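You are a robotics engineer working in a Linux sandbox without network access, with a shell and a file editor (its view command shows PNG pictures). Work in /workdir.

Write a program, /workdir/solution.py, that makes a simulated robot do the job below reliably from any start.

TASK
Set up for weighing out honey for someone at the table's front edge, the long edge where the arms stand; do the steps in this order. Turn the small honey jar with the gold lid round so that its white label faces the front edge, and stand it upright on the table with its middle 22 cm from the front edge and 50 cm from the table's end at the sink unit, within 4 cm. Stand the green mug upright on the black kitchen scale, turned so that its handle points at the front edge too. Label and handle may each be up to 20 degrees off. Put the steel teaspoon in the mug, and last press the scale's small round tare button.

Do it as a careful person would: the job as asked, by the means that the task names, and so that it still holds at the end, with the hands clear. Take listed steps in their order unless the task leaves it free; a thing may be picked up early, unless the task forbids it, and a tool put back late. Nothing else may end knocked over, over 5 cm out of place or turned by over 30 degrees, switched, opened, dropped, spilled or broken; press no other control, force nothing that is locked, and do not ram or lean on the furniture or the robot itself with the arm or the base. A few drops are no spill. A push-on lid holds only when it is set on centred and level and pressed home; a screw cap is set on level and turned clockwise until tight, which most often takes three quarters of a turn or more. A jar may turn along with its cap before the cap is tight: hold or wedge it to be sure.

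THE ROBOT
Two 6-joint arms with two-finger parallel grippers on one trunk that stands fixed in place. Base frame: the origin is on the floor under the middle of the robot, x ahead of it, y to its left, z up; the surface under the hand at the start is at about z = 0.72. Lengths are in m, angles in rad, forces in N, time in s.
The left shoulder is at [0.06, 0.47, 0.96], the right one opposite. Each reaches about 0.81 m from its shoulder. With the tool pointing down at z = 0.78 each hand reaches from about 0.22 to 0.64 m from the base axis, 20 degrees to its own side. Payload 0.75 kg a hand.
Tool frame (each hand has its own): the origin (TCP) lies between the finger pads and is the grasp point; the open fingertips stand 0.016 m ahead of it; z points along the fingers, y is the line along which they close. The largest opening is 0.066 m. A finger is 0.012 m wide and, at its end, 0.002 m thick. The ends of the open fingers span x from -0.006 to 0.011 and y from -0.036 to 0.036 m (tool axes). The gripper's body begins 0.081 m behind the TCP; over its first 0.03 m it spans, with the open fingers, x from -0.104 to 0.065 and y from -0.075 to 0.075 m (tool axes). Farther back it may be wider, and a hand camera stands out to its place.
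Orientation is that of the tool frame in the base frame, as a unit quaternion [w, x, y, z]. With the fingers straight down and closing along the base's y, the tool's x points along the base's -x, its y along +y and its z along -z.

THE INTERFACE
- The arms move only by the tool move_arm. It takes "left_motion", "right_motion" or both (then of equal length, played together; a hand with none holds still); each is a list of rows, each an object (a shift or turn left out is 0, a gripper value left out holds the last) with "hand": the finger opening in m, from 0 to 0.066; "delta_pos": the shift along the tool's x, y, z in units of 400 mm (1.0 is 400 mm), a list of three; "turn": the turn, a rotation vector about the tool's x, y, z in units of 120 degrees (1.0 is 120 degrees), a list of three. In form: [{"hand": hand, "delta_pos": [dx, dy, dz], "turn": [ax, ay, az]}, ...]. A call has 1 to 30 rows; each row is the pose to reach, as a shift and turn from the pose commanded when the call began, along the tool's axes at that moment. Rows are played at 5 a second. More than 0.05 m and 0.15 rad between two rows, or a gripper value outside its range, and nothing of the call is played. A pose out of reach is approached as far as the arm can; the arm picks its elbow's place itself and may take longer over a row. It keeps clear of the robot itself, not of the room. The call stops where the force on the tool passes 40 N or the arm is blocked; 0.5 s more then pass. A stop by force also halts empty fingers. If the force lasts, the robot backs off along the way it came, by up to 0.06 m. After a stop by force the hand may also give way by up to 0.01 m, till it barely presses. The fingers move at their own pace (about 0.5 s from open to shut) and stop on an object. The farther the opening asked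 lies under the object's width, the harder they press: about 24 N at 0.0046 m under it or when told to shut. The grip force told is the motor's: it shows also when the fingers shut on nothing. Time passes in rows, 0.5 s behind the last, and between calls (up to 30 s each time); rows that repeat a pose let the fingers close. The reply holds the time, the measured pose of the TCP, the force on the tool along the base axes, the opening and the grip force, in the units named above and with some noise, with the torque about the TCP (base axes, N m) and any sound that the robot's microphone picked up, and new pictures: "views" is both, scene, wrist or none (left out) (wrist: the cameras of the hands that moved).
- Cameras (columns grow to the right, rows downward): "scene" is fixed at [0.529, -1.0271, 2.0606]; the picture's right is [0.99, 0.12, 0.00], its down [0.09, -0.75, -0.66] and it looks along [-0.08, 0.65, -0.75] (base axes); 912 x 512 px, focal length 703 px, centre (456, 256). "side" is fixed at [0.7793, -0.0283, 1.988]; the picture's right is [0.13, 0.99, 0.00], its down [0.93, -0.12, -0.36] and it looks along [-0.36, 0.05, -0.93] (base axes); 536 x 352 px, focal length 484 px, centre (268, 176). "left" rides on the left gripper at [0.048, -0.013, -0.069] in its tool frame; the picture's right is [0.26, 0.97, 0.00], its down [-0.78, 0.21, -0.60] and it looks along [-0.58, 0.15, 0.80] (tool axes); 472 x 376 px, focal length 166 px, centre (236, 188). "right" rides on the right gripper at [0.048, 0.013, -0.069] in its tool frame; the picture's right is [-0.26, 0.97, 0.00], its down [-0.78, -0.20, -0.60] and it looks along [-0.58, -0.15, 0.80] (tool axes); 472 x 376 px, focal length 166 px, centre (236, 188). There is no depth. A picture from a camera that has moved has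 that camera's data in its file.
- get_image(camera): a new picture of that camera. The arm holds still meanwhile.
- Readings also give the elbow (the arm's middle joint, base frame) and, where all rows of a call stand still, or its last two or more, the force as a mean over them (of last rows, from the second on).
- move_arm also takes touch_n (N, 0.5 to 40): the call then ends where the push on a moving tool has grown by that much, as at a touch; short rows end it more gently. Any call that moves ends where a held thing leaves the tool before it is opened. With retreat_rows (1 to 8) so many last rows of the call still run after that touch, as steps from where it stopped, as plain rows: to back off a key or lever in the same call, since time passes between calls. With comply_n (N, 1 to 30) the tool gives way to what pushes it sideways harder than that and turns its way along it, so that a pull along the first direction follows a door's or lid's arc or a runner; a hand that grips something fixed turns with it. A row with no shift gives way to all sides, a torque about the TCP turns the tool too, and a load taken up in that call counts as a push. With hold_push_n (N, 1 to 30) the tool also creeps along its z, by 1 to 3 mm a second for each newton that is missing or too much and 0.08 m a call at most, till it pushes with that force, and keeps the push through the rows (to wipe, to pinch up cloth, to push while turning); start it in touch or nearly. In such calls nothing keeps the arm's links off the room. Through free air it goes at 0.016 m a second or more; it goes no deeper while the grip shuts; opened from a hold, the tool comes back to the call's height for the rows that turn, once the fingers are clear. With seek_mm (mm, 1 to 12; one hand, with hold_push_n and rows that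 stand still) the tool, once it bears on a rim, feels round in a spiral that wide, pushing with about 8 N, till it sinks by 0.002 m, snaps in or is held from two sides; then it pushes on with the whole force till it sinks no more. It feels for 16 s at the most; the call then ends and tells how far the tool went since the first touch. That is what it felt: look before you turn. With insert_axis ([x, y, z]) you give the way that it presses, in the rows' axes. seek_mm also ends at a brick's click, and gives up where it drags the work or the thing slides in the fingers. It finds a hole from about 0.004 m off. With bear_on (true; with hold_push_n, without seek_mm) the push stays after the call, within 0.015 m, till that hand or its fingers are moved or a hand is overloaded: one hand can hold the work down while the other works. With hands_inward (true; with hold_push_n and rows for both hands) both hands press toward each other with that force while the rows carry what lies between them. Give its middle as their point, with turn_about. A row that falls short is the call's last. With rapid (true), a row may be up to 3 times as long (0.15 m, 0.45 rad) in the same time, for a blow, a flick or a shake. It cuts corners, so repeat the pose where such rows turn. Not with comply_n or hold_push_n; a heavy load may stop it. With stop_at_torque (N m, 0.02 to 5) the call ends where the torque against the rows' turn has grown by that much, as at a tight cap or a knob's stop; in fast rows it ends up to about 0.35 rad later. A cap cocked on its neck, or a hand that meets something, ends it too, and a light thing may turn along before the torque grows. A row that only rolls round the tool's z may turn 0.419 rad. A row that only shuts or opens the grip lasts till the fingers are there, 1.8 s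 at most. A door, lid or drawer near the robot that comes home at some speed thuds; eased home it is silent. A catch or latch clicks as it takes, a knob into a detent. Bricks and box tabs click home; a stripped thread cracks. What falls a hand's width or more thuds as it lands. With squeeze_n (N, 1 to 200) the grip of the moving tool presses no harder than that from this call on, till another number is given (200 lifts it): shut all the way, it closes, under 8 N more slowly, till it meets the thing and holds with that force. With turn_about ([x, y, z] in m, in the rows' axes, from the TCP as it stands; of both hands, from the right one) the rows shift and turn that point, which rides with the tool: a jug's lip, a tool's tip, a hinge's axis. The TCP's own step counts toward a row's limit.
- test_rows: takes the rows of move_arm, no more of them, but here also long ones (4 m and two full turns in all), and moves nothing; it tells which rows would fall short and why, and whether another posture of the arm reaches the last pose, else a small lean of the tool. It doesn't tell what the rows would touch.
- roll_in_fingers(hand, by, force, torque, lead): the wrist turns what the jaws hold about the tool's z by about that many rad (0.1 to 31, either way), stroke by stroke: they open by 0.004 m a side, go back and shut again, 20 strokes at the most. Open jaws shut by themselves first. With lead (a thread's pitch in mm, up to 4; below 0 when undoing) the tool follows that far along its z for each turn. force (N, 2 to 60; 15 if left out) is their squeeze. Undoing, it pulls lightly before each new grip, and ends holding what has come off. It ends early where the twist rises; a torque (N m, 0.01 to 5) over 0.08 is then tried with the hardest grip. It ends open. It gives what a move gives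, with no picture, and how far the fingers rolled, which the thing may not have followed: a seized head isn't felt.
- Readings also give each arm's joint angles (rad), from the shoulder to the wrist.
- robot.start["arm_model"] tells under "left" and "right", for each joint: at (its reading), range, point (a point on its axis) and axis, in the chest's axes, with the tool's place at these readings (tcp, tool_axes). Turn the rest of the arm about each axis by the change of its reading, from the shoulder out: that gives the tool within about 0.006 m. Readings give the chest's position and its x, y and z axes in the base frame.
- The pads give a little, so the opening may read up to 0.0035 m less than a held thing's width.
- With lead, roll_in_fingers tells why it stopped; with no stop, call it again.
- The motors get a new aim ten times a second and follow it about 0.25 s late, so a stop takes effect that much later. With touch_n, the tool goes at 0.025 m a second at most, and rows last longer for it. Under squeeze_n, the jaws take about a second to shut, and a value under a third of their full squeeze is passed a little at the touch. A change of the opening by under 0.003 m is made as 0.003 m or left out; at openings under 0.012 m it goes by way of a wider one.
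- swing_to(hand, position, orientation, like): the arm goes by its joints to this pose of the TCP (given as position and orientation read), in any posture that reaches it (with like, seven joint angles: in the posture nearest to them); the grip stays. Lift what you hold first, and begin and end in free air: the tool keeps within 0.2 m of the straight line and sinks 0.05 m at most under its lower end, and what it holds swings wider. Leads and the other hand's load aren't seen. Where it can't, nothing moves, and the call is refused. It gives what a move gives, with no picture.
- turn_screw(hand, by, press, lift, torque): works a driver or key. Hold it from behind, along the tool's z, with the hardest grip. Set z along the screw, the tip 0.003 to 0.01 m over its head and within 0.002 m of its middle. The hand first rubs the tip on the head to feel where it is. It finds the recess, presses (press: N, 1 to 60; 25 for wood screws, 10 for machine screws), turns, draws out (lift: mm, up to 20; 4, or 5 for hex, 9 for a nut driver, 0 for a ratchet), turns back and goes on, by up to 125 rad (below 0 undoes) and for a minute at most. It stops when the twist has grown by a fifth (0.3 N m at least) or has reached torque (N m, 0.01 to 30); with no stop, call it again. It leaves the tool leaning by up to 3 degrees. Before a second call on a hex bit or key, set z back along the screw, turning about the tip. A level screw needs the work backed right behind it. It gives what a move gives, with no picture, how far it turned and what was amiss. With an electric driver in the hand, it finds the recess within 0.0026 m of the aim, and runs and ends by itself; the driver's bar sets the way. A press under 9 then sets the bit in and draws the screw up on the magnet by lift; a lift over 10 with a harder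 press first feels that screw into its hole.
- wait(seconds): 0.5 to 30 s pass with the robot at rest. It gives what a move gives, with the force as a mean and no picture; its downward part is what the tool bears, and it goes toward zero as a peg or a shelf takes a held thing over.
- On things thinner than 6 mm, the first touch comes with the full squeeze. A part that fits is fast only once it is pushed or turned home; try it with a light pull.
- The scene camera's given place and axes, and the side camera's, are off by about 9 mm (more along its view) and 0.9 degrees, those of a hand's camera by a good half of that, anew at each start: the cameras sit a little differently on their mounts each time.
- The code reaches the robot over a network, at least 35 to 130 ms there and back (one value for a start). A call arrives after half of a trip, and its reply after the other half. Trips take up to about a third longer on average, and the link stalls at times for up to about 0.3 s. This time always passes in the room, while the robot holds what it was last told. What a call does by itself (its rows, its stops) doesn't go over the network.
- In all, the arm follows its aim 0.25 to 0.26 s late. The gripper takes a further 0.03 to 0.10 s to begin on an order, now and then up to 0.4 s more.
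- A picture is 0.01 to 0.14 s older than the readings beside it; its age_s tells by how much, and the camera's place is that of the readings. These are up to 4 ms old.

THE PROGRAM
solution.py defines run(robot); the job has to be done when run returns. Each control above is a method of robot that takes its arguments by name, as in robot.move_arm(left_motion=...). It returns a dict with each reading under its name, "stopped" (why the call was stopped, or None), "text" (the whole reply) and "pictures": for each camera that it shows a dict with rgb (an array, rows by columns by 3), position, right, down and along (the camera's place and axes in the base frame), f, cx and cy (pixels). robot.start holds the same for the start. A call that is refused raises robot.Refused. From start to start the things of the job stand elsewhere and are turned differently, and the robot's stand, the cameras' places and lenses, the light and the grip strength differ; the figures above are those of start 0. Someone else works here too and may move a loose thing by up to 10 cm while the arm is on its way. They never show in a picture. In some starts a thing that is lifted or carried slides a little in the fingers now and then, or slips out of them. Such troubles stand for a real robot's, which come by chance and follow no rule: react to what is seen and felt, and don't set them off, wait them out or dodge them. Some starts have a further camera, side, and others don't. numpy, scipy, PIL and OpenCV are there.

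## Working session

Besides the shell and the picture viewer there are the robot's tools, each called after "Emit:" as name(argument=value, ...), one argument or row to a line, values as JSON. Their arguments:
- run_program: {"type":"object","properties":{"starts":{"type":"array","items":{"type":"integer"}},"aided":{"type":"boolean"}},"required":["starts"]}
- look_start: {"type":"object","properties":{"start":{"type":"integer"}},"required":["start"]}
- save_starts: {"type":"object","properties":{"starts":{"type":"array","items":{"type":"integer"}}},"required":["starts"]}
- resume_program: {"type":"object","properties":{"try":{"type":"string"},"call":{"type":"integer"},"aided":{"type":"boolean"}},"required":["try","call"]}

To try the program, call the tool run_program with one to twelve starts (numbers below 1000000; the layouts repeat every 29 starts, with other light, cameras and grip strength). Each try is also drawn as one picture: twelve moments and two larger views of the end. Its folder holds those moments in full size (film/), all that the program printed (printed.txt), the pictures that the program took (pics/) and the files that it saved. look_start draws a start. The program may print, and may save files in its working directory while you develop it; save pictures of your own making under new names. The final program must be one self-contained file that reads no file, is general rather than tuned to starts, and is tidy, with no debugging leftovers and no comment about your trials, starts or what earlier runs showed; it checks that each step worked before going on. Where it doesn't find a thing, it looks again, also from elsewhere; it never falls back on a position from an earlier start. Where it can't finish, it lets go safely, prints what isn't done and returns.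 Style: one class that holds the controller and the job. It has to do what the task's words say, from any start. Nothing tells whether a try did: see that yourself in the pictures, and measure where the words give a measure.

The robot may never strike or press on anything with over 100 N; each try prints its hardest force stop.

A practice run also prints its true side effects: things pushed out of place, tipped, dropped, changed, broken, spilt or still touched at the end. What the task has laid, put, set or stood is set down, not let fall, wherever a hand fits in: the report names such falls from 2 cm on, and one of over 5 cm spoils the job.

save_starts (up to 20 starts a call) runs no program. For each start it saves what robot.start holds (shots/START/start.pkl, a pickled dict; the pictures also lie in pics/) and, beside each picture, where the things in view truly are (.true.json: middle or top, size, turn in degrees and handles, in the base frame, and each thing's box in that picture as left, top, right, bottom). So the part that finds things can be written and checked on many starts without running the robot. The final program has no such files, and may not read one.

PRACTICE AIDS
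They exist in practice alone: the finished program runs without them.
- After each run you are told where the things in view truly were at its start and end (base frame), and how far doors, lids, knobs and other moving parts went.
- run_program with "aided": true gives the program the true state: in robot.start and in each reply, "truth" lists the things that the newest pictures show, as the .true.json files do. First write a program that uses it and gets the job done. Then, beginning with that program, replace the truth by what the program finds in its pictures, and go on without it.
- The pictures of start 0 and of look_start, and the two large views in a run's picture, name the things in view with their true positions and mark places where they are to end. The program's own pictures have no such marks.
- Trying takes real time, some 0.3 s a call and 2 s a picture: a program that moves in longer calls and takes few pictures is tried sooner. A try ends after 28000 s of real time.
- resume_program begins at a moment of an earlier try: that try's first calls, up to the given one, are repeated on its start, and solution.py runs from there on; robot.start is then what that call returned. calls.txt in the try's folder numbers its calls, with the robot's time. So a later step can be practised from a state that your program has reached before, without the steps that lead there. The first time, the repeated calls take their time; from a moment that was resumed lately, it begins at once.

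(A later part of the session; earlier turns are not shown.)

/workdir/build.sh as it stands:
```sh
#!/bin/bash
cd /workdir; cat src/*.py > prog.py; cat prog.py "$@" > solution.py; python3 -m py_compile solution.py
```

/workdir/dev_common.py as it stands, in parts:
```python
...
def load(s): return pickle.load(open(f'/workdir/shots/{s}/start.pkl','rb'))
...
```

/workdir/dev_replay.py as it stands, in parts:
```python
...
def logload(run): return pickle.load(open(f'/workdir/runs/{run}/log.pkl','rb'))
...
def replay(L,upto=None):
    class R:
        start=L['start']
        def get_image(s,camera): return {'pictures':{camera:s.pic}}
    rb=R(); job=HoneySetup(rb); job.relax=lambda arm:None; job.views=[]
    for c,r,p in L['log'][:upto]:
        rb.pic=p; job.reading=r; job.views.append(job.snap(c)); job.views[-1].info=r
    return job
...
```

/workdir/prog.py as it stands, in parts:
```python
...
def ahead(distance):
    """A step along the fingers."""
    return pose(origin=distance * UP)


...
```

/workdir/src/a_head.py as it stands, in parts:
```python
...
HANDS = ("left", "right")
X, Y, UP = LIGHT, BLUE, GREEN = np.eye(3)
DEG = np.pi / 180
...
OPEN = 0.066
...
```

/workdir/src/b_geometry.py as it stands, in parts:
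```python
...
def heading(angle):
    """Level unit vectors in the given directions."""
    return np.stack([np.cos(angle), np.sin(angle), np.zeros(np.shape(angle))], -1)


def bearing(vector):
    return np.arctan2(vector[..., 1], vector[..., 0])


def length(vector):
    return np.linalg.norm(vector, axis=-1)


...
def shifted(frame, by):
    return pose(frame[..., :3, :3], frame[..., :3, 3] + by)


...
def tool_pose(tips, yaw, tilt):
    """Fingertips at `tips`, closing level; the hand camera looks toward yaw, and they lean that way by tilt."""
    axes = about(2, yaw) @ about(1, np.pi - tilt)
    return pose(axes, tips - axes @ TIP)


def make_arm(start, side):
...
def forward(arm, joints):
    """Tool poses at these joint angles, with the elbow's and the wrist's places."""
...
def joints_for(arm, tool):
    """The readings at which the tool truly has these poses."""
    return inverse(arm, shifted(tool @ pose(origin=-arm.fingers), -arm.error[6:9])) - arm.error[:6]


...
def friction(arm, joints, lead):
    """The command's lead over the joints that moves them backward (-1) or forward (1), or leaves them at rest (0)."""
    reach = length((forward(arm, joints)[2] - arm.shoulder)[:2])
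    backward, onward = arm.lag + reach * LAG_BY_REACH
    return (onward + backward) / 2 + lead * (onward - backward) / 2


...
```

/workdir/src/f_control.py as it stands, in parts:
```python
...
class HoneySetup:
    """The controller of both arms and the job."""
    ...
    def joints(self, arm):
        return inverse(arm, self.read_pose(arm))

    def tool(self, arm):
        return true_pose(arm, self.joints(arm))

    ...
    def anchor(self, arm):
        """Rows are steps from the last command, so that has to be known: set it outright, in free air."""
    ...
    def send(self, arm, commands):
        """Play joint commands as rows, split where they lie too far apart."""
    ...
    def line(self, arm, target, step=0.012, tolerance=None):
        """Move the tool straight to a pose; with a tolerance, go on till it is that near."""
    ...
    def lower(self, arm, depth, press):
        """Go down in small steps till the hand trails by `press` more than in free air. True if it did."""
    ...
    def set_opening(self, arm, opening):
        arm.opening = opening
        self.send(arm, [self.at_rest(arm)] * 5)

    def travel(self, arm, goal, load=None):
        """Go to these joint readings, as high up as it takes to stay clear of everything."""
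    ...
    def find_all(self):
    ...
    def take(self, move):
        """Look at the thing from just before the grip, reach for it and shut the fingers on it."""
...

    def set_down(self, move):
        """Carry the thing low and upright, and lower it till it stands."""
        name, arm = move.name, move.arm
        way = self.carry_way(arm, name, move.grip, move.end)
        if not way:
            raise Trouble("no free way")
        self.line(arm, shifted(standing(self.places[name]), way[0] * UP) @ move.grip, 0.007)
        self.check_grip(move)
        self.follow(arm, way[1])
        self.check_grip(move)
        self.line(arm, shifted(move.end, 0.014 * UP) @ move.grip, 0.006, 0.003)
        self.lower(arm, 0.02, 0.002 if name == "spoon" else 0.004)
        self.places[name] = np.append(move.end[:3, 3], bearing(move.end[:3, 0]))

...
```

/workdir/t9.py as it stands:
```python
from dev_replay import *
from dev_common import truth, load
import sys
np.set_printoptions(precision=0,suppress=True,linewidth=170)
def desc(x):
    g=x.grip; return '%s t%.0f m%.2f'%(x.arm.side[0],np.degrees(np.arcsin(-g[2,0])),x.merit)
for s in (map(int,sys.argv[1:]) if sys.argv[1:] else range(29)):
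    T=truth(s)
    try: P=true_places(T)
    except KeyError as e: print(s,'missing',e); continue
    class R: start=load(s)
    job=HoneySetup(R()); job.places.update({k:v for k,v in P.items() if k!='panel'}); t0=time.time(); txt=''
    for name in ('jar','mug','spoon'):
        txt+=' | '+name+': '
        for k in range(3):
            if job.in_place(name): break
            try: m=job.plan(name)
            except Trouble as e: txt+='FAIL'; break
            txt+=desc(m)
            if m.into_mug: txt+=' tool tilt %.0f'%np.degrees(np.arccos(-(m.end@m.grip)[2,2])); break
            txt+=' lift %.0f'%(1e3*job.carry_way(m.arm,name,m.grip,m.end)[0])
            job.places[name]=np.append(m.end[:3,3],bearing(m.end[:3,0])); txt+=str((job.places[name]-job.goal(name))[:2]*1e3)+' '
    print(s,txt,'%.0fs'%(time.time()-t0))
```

```bash
cd /workdir && cat > t10.py <<'EOF'
from dev_replay import *
import sys
np.set_printoptions(precision=0,suppress=True,linewidth=190)
for run in sys.argv[1:]:
    L=logload(run); job=replay(L,0)
    for side,j0,p,c,j,st in L['lag']:
        if not st or not any(k in st[-1] for k in ('set_down','insert','let_go')): continue
        arm=job.arms[side]; T,e,w=forward(arm,j)
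        print(st[-1][:14],len(p),'asked',((p[-1]-j0)*1e3)[[1,2,4]],'got',((j-j0)*1e3)[[1,2,4]],'cmd-meas',(c-j)*1e3,'q',(j*100)[[1,2,4]],'reach %.2f %.2f'%(length((w-arm.shoulder)[:2]),length((T[:3,3]-arm.shoulder)[:2])))
EOF
python3 t10.py 008_start0 008_start4; python3 -c "
import pickle
L=pickle.load(open('/workdir/runs/008_start0/log.pkl','rb'))
for c,r,p in L['log'][:20]: print(c, r[c+'_force'] if c in ('left','right') else '')
"
```

```text
set_down <jar  5 asked [-48. -23.  71.] got [ -6. -16.  75.] cmd-meas [ -3. -91. -26.   3.   3.  -3.] q [ 90. 104.  65.] reach 0.55 0.66
set_down <jar  5 asked [-36. -36.  74.] got [ -3. -27.  73.] cmd-meas [ -2. -88. -22.   0.   3.  -2.] q [97. 81. 98.] reach 0.57 0.65
set_down <jar  5 asked [-37. -39.  84.] got [ -3. -40.  87.] cmd-meas [ -3. -87. -15.   1.  -3.  -2.] q [91. 93. 94.] reach 0.56 0.64
set_down <jar  5 asked [-44. -29.  77.] got [ -3. -17.  67.] cmd-meas [ -1. -93. -27.  -2.  10.   1.] q [ 86. 104.  88.] reach 0.55 0.62
set_down <jar  5 asked [-32. -41.  75.] got [ -2. -36.  73.] cmd-meas [ -0. -83. -24.  -2.   7.   1.] q [ 94.  82. 121.] reach 0.57 0.61
set_down <jar  5 asked [-41. -36.  62.] got [ -2. -38.  69.] cmd-meas [ -2. -90. -15.   1.  -1.   3.] q [ 89.  93. 117.] reach 0.56 0.59
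set_down <jar  5 asked [-35. -42.  85.] got [ -2. -37.  86.] cmd-meas [ -2. -83. -20.   3.   3.   2.] q [ 87.  96. 129.] reach 0.56 0.57
set_down <jar  5 asked [-39. -36.  68.] got [-21. -38.  74.] cmd-meas [  1. -70. -17.   2.   1.   4.] q [ 84.  98. 133.] reach 0.55 0.55
set_down <jar  23 asked [-355.  616. -519.] got [-344.  623. -524.] cmd-meas [ -5. -60.  -5.  -4.  -0.   3.] q [ 50. 160.  81.] reach 0.46 0.50
set_down <jar  2 asked [ 19.  10. -42.] got [ 33.   6. -37.] cmd-meas [ -0. -17.   1.   1.  -7.  -1.] q [ 53. 161.  77.] reach 0.46 0.50
set_down <jar  1 asked [-13.   4.  -5.] got [-0.  3. -4.] cmd-meas [  1. -67.  -0.   2.  -6.  -2.] q [ 53. 161.  77.] reach 0.46 0.50
set_down <jar  1 asked [-13.   0.  -1.] got [-6. -0.  4.] cmd-meas [  2. -63.  -8.  -2.  -8.   3.] q [ 53. 161.  77.] reach 0.46 0.50
set_down <jar  1 asked [-7.  0. -5.] got [-1. -0. -1.] cmd-meas [  1. -63.  -7.   3. -10.  -1.] q [ 52. 161.  77.] reach 0.46 0.50
set_down <jar  1 asked [-6.  0. -4.] got [-0. -1. -3.] cmd-meas [ -1. -62.  -6.  -3.  -9.  -0.] q [ 52. 161.  77.] reach 0.46 0.50
let_go <jar le 7 asked [-102.    8.   94.] got [-113.    9.   95.] cmd-meas [  0. -45.  -2.   2.   2.  -2.] q [ 43. 163.  82.] reach 0.44 0.50
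set_down <mug  5 asked [-51. -24.  75.] got [-31. -27.  72.] cmd-meas [  3. -65. -14.  -4.   4.   3.] q [ 69. 131. 116.] reach 0.51 0.51
set_down <mug  17 asked [  92. -268.  162.] got [  96. -262.  157.] cmd-meas [  6. -12. -21.  -4.   8.   5.] q [ 78. 105. 132.] reach 0.54 0.54
set_down <mug  3 asked [ 17.  17. -38.] got [ 22.  14. -38.] cmd-meas [  4. -15.   2.  -2.  -3.  -1.] q [ 80. 106. 128.] reach 0.54 0.54
let_go <mug ri 9 asked [-67. -82. 148.] got [-61. -92. 156.] cmd-meas [  2. -59.  -8.  -5.  -2.   0.] q [ 76.  99. 140.] reach 0.54 0.54
set_down <mug  5 asked [-37. -36.  84.] got [-35. -19.  75.] cmd-meas [  7. -57. -26.  -9.  12.   2.] q [ 69. 123. 124.] reach 0.52 0.52
set_down <mug  30 asked [ 175. -348.  163.] got [ 187. -351.  173.] cmd-meas [  4. -18. -11.  -6.  -2.  -9.] q [ 88.  88. 141.] reach 0.56 0.56
set_down <mug  3 asked [  5.  30. -55.] got [ 11.  34. -55.] cmd-meas [  1. -16.   3.  -6.  -8.  -3.] q [ 89.  91. 136.] reach 0.56 0.56
set_down <mug  1 asked [-6. -4.  0.] got [-0.  2. -3.] cmd-meas [  5. -65. -18.  -6.   2.  -2.] q [ 89.  91. 135.] reach 0.56 0.56
set_down <mug  1 asked [-5. -6.  4.] got [ 0. -7.  6.] cmd-meas [  4. -68. -14.  -7.   0.  -1.] q [ 89.  90. 136.] reach 0.56 0.56
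let_go <mug ri 9 asked [ -51. -106.  157.] got [ -57. -113.  159.] cmd-meas [  4. -59.  -8.  -9.  -1.  -4.] q [ 83.  81. 149.] reach 0.56 0.56
set_down <mug  5 asked [-43. -35.  79.] got [-30. -40.  81.] cmd-meas [ -0. -67.  -9.  -4.   1.  -4.] q [ 67. 126. 123.] reach 0.51 0.51
set_down <mug  20 asked [ 192. -378.  175.] got [ 201. -377.  178.] cmd-meas [  4. -18. -12.  -6.  -1.  -5.] q [ 87.  88. 140.] reach 0.56 0.56
set_down <mug  3 asked [  8.  27. -48.] got [ 13.  22. -39.] cmd-meas [  1. -18.   5. -10.  -9.  -2.] q [ 89.  90. 137.] reach 0.56 0.56
let_go <mug ri 9 asked [ -54. -100.  154.] got [-62. -94. 145.] cmd-meas [  3. -55. -18.  -7.   9.  -3.] q [ 84.  83. 147.] reach 0.56 0.56
set_down <mug  5 asked [-36. -36.  76.] got [-24. -31.  71.] cmd-meas [  4. -66. -17. -13.   7.  -1.] q [ 85.  93. 138.] reach 0.56 0.56
left [2.3, 0.0, -1.5]
left [-4.7, 1.6, -4.9]
left [1.6, -2.8, 1.3]
left [-5.7, 3.5, -4.5]
left [-7.8, 12.2, -9.2]
left [23.8, -17.5, 9.0]
left [-13.0, 7.5, -9.3]
right [-1.3, -0.1, -1.5]
right [6.3, 2.3, 3.5]
right [-0.2, -0.4, -0.6]
right [11.3, 8.4, 5.1]
right [1.2, 3.6, -0.6]
right [-5.5, -3.9, -4.7]
right [19.2, 12.3, 7.9]
scene 
side 
left [6.4, -3.0, -1.9]
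left [-12.3, 8.8, -4.4]
left [-8.7, 13.4, -2.8]
left [-9.5, 7.1, -2.4]
```

View /workdir/runs/008_start4/film.png

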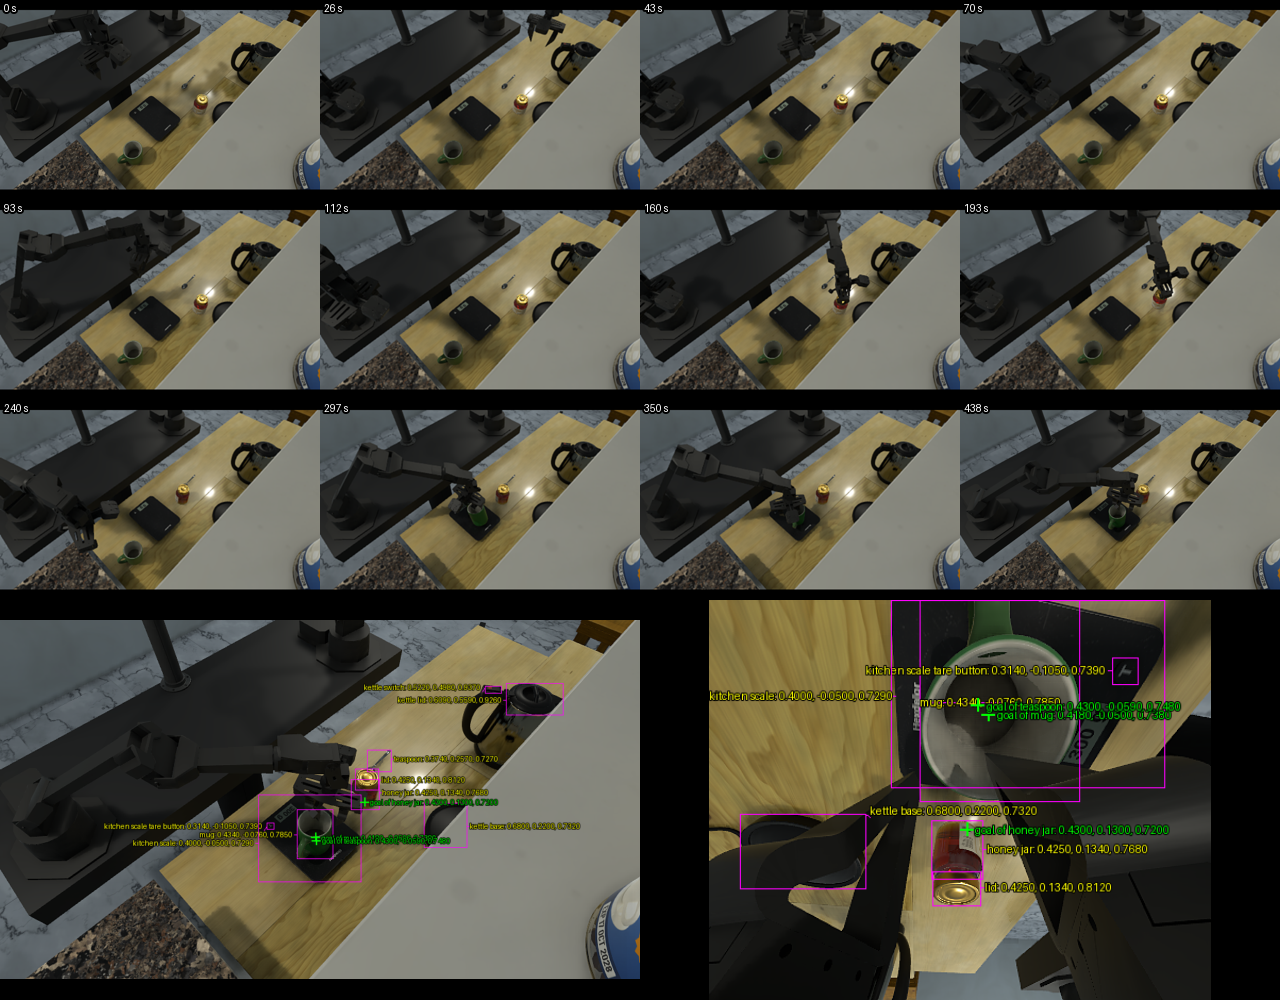

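```bash
cd /workdir
cat > exp5.py <<'EOF'

import pickle
def run(robot):
    job=HoneySetup(robot); D=[]; rng=np.random.default_rng(1)
    job.find_all()
    def probe(arm,base,load,moves):
        for d in moves:
            d=np.array(d,float); j0=job.joints(arm)
            guess=friction(arm,j0,np.sign(d)); guess[1]-=load*(0.035 if d[1]<0 else 0.012); guess[2]-=load*0.01
            try: job.send(arm,list(np.linspace(arm.command,j0+d+guess,5)[1:])); stop=False
            except Trouble: stop=True
            r=job.reading
            D.append((arm.side,load,j0,arm.command.copy(),job.joints(arm),np.array(r[arm.side+'_force']),np.array(r[arm.side+'_ft_torque']),stop))
            if stop: job.anchor(arm)
    M=[[.03,-.04,-.04,.03,.04,.03],[-.03,.04,.04,-.03,-.04,-.03],[.03,-.04,.04,.03,-.04,.03],[-.03,.04,-.04,-.03,.04,-.03]]
    for arm in job.arms.values():
        for r,yaw,tilt in [(.3,0,0),(.42,0,0),(.52,0,0),(.56,.5,0),(.6,0,.5),(.68,0,.6),(.68,0,1.0),(.45,1.5,.5),(.42,0,-.4)]:
            b=-1.0*arm.sign
            q=joints_for(arm,tool_pose(arm.shoulder*[1,1,0]+r*heading(b)+.9*UP,b+yaw,tilt))
            try: job.travel(arm,q); probe(arm,q,0,M)
            except Trouble as e: print('skip',r,yaw,tilt,str(e)[:60])
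    arm=job.arms['left']; p=job.places['jar']; b=bearing(p[:3]-arm.shoulder)
    grip=tool_pose(0.091*UP,b-p[3],50*DEG)@ahead(.006)
    try:
        m=Record(name='jar',arm=arm,grip=grip); job.take(m)
        probe(arm,None,1,[[0,-.05,-.03,0,.05,0]]+M)
        for back in (.05,.05,.05,.05):
            T=shifted(job.tool(arm),-back*heading(b)); T[2,3]=.86
            try: job.line(arm,T)
            except Trouble as e: print('stop',back); job.anchor(arm)
            probe(arm,None,1,M)
    finally: pickle.dump(dict(start=robot.start,D=D),open('dyn.pkl','wb'))
    job.lower(arm,.08,.004); job.set_opening(arm,OPEN)
EOF
./build.sh exp5.py
```

```text
(no output)
```

Emit:
run_program(
  starts=[0,9,14],
  aided=true,
)

```text
start 0: the program crashed; ended at 324 s after 149 calls; force stops 0; side effects: none; picture: runs/009_start0/film.png
truly, at the start (base frame, m): honey jar middle [0.585, 0.06, 0.768], turned -52.0 degrees; pale worktable top top [0.578, 0.36, 0.72], turned -90.0 degrees; mug middle [0.489, -0.249, 0.767], turned -18.0 degrees; kitchen scale pan top [0.418, -0.05, 0.738], turned -90.0 degrees; teaspoon middle [0.367, 0.281, 0.727], turned 44.0 degrees; kitchen scale tare button middle [0.314, -0.105, 0.739], slid to -0.0 (shut 0.0, open 0.002); kitchen scale middle [0.4, -0.05, 0.729], turned -90.0 degrees; lid middle [0.585, 0.06, 0.812], turned -52.0 degrees; tear strip middle [0.671, -0.151, 0.725], turned -90.0 degrees; kettle switch middle [0.522, 0.498, 0.937], turned to 0.0 degrees (shut 0.0, open 14.0)
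truly, at the end (base frame, m): honey jar middle [0.585, 0.06, 0.768], turned -52.0 degrees; pale worktable top top [0.578, 0.36, 0.72], turned -90.0 degrees; mug middle [0.489, -0.249, 0.767], turned -18.0 degrees; kitchen scale pan top [0.418, -0.05, 0.738], turned -90.0 degrees; teaspoon middle [0.367, 0.281, 0.727], turned 44.0 degrees; kitchen scale tare button middle [0.314, -0.105, 0.739], slid to -0.0 (shut 0.0, open 0.002); kettle switch middle [0.522, 0.498, 0.937], turned to 0.0 degrees (shut 0.0, open 14.0); sponge middle [0.45, -0.72, 0.926]; kettle lid middle [0.609, 0.559, 0.926], turned to -0.0 degrees (shut 0.0, open 78.0); electric kettle middle [0.58, 0.539, 0.829], turned -145.0 degrees
truly, parts that move: kitchen scale tare button slides from 0 (shut) to 2 (open) mm: -0 at the start, -0 to -0 on the way, -0 at the end; kettle switch turns from 0 (shut) to 14 (open) degrees: 0 at the start, 0 to 0 on the way, 0 at the end; kettle lid turns from 0 (shut) to 78 (open) degrees: -0 at the start, -0 to -0 on the way, -0 at the end; top left sink unit drawer slides from 0 (shut) to 475 (open) mm: 0 at the start, 0 to 0 on the way, 0 at the end
skip 0.68 0 1.0 no free way
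skip 0.68 0 1.0 no free way
Traceback (most recent call last):
  File "solution.py", line 1145, in run
    m=Record(name='jar',arm=arm,grip=grip); job.take(m)
                                            ~~~~~~~~^^^
  File "solution.py", line 1003, in take
    self.travel(arm, joints_for(arm, standing(place) @ move.grip @ ahead(-handling.back)))
    ~~~~~~~~~~~^^^^^^^^^^^^^^^^^^^^^^^^^^^^^^^^^^^^^^^^^^^^^^^^^^^^^^^^^^^^^^^^^^^^^^^^^^^
  File "solution.py", line 785, in travel
    raise Trouble("no free way")
<run_path>.Trouble: no free way

start 9: the program crashed; ended at 339 s after 149 calls; force stops 0; side effects: none; picture: runs/009_start9/film.png
truly, at the start (base frame, m): honey jar middle [0.638, 0.11, 0.768], turned -19.0 degrees; pale worktable top top [0.628, 0.41, 0.72], turned -90.0 degrees; mug middle [0.501, -0.277, 0.767], turned 162.0 degrees; kitchen scale pan top [0.468, 0.0, 0.738], turned -90.0 degrees; teaspoon middle [0.461, 0.311, 0.727], turned -16.0 degrees; kitchen scale tare button middle [0.364, -0.055, 0.739], slid to -0.0 (shut 0.0, open 0.002); kettle switch middle [0.572, 0.548, 0.937], turned to 0.0 degrees (shut 0.0, open 14.0); kettle lid middle [0.659, 0.609, 0.926], turned to -0.0 degrees (shut 0.0, open 78.0); kitchen scale middle [0.45, 0.0, 0.729], turned -90.0 degrees; electric kettle middle [0.63, 0.589, 0.829], turned -145.0 degrees
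truly, at the end (base frame, m): honey jar middle [0.638, 0.11, 0.768], turned -19.0 degrees; pale worktable top top [0.628, 0.41, 0.72], turned -90.0 degrees; mug middle [0.501, -0.277, 0.767], turned 162.0 degrees; kitchen scale pan top [0.468, 0.0, 0.738], turned -90.0 degrees; teaspoon middle [0.461, 0.311, 0.727], turned -16.0 degrees; kitchen scale tare button middle [0.364, -0.055, 0.739], slid to -0.0 (shut 0.0, open 0.002); kettle switch middle [0.572, 0.548, 0.937], turned to 0.0 degrees (shut 0.0, open 14.0); sponge middle [0.5, -0.67, 0.926]
truly, parts that move: kitchen scale tare button slides from 0 (shut) to 2 (open) mm: -0 at the start, -0 to -0 on the way, -0 at the end; kettle switch turns from 0 (shut) to 14 (open) degrees: 0 at the start, 0 to 0 on the way, 0 at the end; kettle lid turns from 0 (shut) to 78 (open) degrees: -0 at the start, -0 to -0 on the way, -0 at the end; top left sink unit drawer slides from 0 (shut) to 475 (open) mm: 0 at the start, 0 to 0 on the way, 0 at the end
skip 0.68 0 1.0 no free way
skip 0.68 0 1.0 no free way
Traceback (most recent call last):
  File "solution.py", line 1145, in run
    m=Record(name='jar',arm=arm,grip=grip); job.take(m)
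                                            ~~~~~~~~^^^
  File "solution.py", line 1003, in take
    self.travel(arm, joints_for(arm, standing(place) @ move.grip @ ahead(-handling.back)))
    ~~~~~~~~~~~^^^^^^^^^^^^^^^^^^^^^^^^^^^^^^^^^^^^^^^^^^^^^^^^^^^^^^^^^^^^^^^^^^^^^^^^^^^
  File "solution.py", line 785, in travel
    raise Trouble("no free way")
<run_path>.Trouble: no free way

start 14: the program crashed; ended at 337 s after 149 calls; force stops 0; side effects: none; picture: runs/009_start14/film.png
truly, at the start (base frame, m): honey jar middle [0.575, 0.044, 0.768], turned -85.0 degrees; pale worktable top top [0.628, 0.31, 0.72], turned -90.0 degrees; mug middle [0.523, -0.3, 0.767], turned -86.0 degrees; kitchen scale pan top [0.468, -0.1, 0.738], turned -90.0 degrees; teaspoon middle [0.429, 0.191, 0.727], turned 10.0 degrees; kitchen scale tare button middle [0.364, -0.155, 0.739], slid to -0.0 (shut 0.0, open 0.002); lid middle [0.575, 0.044, 0.812], turned -85.0 degrees; kitchen scale middle [0.45, -0.1, 0.729], turned -90.0 degrees; kettle switch middle [0.572, 0.448, 0.937], turned to 0.0 degrees (shut 0.0, open 14.0)
truly, at the end (base frame, m): honey jar middle [0.575, 0.044, 0.768], turned -85.0 degrees; pale worktable top top [0.628, 0.31, 0.72], turned -90.0 degrees; mug middle [0.523, -0.3, 0.767], turned -86.0 degrees; kitchen scale pan top [0.468, -0.1, 0.738], turned -90.0 degrees; teaspoon middle [0.429, 0.191, 0.727], turned 10.0 degrees; kitchen scale tare button middle [0.364, -0.155, 0.739], slid to -0.0 (shut 0.0, open 0.002); kettle switch middle [0.572, 0.448, 0.937], turned to 0.0 degrees (shut 0.0, open 14.0); sponge middle [0.5, -0.77, 0.926]; kettle lid middle [0.659, 0.509, 0.926], turned to -0.0 degrees (shut 0.0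, open 78.0)
truly, parts that move: kitchen scale tare button slides from 0 (shut) to 2 (open) mm: -0 at the start, -0 to -0 on the way, -0 at the end; kettle switch turns from 0 (shut) to 14 (open) degrees: 0 at the start, 0 to 0 on the way, 0 at the end; kettle lid turns from 0 (shut) to 78 (open) degrees: -0 at the start, -0 to -0 on the way, -0 at the end
skip 0.68 0 1.0 no free way
skip 0.68 0 1.0 no free way
Traceback (most recent call last):
  File "solution.py", line 1145, in run
    m=Record(name='jar',arm=arm,grip=grip); job.take(m)
                                            ~~~~~~~~^^^
  File "solution.py", line 1003, in take
    self.travel(arm, joints_for(arm, standing(place) @ move.grip @ ahead(-handling.back)))
    ~~~~~~~~~~~^^^^^^^^^^^^^^^^^^^^^^^^^^^^^^^^^^^^^^^^^^^^^^^^^^^^^^^^^^^^^^^^^^^^^^^^^^^
  File "solution.py", line 785, in travel
    raise Trouble("no free way")
<run_path>.Trouble: no free way
```

```bash
cd /workdir && cat > t11.py <<'EOF'
from dev_replay import *
import sys
np.set_printoptions(precision=2,suppress=True,linewidth=190)
def axes_of(arm,q):
    T,e,w=forward(arm,q)
    out=[];
    for k in range(6):
        d=np.zeros(6); d[k]=1e-5; T2=forward(arm,q+d)[0]
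        out.append(np.r_[(T2[:3,3]-T[:3,3]),Rotation.from_matrix(T2[:3,:3]@T[:3,:3].T).as_rotvec()]/1e-5)
    return np.array(out)
def heights(arm,q):
    T,e,w=forward(arm,q); return np.array([e[2],w[2],T[2,3],T[2,0]])
def grav(arm,q): return np.array([(heights(arm,q+1e-5*u)-heights(arm,q))/1e-5 for u in np.eye(6)])
if __name__=='__main__':
  for run in sys.argv[1:]:
    L=pickle.load(open(f'runs/{run}/dyn.pkl','rb'))
    for side in HANDS:
        arm=make_arm(L['start'],side); D=[d for d in L['D'] if d[0]==side and not d[7] and not d[1]]
        lag=np.array([d[3]-d[4] for d in D]); mv=np.array([d[4]-d[2] for d in D])
        tau=np.array([axes_of(arm,d[4])@np.r_[d[5],d[6]] for d in D]); G=np.array([grav(arm,d[4]) for d in D])
        print(run,side,len(D))
        for k in range(6):
            A=np.c_[lag[:,k],G[:,k]]; x=np.linalg.lstsq(A,-tau[:,k],rcond=1e-6)[0]
            ok=np.abs(mv[:,k])>.008; s=np.sign(mv[ok,k]); tg=-(G[:,k]@x[1:])
            B=np.c_[s,s*np.abs(tg[ok])]; y=np.linalg.lstsq(B,-tau[ok,k],rcond=1e-6)[0]
            print('  q',k+1,'kp %.1f'%x[0],'g',x[1:],'res %.3f'%np.std(A@x+tau[:,k]),'| f0, mu',y,'res %.2f'%np.std(B@y+tau[ok,k]),'tg range',tg.min().round(2),tg.max().round(2))
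EOF
python3 t11.py 009_start0 009_start9 009_start14
```

```text
009_start0 left 32
  q 1 kp 94.9 g [0. 0. 0. 0.] res 0.501 | f0, mu [0.29 0.  ] res 0.51 tg range -0.0 -0.0
  q 2 kp 22.1 g [-3.59  0.79  1.14  0.33] res 2.568 | f0, mu [ 0.89 -3.61] res 2.56 tg range -0.2 0.31
  q 3 kp 384.0 g [  0.   -10.35   8.53   0.82] res 3.189 | f0, mu [ 4.77 -1.09] res 3.10 tg range -1.94 -0.21
  q 4 kp 34.2 g [-0.    0.    1.33  0.19] res 0.289 | f0, mu [0.19 0.59] res 0.24 tg range -0.01 0.1
  q 5 kp -290.7 g [ 0.    0.   12.89 -0.3 ] res 2.758 | f0, mu [-0.91 -1.18] res 2.70 tg range -0.71 1.75
  q 6 kp 8.3 g [0.   0.   0.   0.28] res 0.045 | f0, mu [ 0.08 -2.8 ] res 0.03 tg range -0.0 0.01
009_start0 right 32
  q 1 kp 110.0 g [0. 0. 0. 0.] res 0.546 | f0, mu [0.4 0. ] res 0.51 tg range -0.0 -0.0
  q 2 kp 36.7 g [-5.63  0.2   1.88  0.29] res 2.670 | f0, mu [ 1.68 -2.76] res 2.62 tg range -0.57 0.21
  q 3 kp 460.2 g [  0.   -11.74   0.3   -0.66] res 2.139 | f0, mu [ 6.  -0.6] res 2.22 tg range -3.29 -2.32
  q 4 kp 57.8 g [-0.    0.    1.48  0.24] res 0.273 | f0, mu [ 0.27 -0.43] res 0.26 tg range -0.02 0.12
  q 5 kp -384.5 g [ 0.    0.   10.33 -0.1 ] res 2.044 | f0, mu [-1.63 -0.92] res 2.17 tg range -0.62 1.35
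  q 6 kp 4.8 g [0.   0.   0.   0.55] res 0.061 | f0, mu [ 0.08 -1.14] res 0.03 tg range -0.02 0.03
009_start9 left 32
  q 1 kp 112.7 g [0. 0. 0. 0.] res 0.485 | f0, mu [0.4 0. ] res 0.45 tg range -0.0 -0.0
  q 2 kp 27.9 g [-3.58  0.4   1.51  0.26] res 2.325 | f0, mu [0.15 4.46] res 2.29 tg range -0.17 0.26
  q 3 kp 257.3 g [ -0.     6.63 -10.89   0.36] res 3.361 | f0, mu [3.7  0.04] res 2.50 tg range -2.81 -0.71
  q 4 kp 31.1 g [-0.    0.    4.28  0.4 ] res 0.321 | f0, mu [0.1  1.75] res 0.28 tg range -0.11 0.14
  q 5 kp -233.4 g [-0.    0.   -0.49  0.22] res 2.646 | f0, mu [-1.14 -3.49] res 2.40 tg range -0.24 0.07
  q 6 kp 8.8 g [ 0.   0.   0.  -0.1] res 0.055 | f0, mu [0.04 3.99] res 0.04 tg range 0.0 0.01
009_start9 right 32
  q 1 kp 7.3 g [0. 0. 0. 0.] res 0.470 | f0, mu [0.12 0.  ] res 0.46 tg range -0.0 -0.0
  q 2 kp 41.4 g [-0.05  0.28 -0.73 -0.1 ] res 2.781 | f0, mu [0.3 3.2] res 2.80 tg range -0.27 -0.04
  q 3 kp 253.6 g [-0.   -6.   -1.12 -0.26] res 3.892 | f0, mu [-0.36  2.58] res 2.22 tg range -2.05 -1.59
  q 4 kp 60.9 g [-0.    0.   -0.42  0.09] res 0.262 | f0, mu [0.2  0.59] res 0.26 tg range -0.01 0.11
  q 5 kp -153.0 g [-0.    0.    3.02  0.21] res 2.985 | f0, mu [-2.63  1.83] res 2.20 tg range -0.44 0.17
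  q 6 kp 10.0 g [0.   0.   0.   0.08] res 0.048 | f0, mu [ 0.09 -6.55] res 0.03 tg range -0.0 0.01
009_start14 left 32
  q 1 kp 113.6 g [0. 0. 0. 0.] res 0.533 | f0, mu [0.46 0.  ] res 0.46 tg range -0.0 -0.0
  q 2 kp 40.1 g [-2.64 -0.82  1.3   0.23] res 2.379 | f0, mu [ 1.69 -1.58] res 2.31 tg range -0.64 -0.15
  q 3 kp 241.9 g [-0.   -3.15  0.25 -0.1 ] res 2.848 | f0, mu [2.83 1.37] res 1.65 tg range -0.84 -0.65
  q 4 kp 52.6 g [0.   0.   2.12 0.36] res 0.278 | f0, mu [ 0.22 -0.01] res 0.24 tg range -0.04 0.17
  q 5 kp -183.8 g [-0.    0.    6.63 -0.12] res 2.354 | f0, mu [-1.7  -0.74] res 1.89 tg range -0.36 0.89
  q 6 kp 10.1 g [ 0.    0.    0.   -0.03] res 0.045 | f0, mu [  0.1 -30.6] res 0.03 tg range -0.0 0.0
009_start14 right 32
  q 1 kp 99.0 g [0. 0. 0. 0.] res 0.575 | f0, mu [0.49 0.  ] res 0.48 tg range -0.0 -0.0
  q 2 kp 29.9 g [-5.65 -6.71  9.03  0.28] res 2.081 | f0, mu [ 0.92 -0.3 ] res 2.12 tg range -1.02 0.64
  q 3 kp 319.0 g [  0.   -12.03   5.67   0.54] res 2.601 | f0, mu [ 4.08 -0.29] res 2.36 tg range -2.8 -1.69
  q 4 kp 22.9 g [0.   0.   1.77 0.18] res 0.307 | f0, mu [0.16 2.54] res 0.25 tg range -0.04 0.07
  q 5 kp -312.9 g [0.   0.   9.96 0.42] res 2.012 | f0, mu [-1.78  0.17] res 2.31 tg range -1.17 0.8
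  q 6 kp 6.3 g [0.   0.   0.   0.33] res 0.053 | f0, mu [ 0.06 -0.81] res 0.03 tg range -0.02 0.01
```

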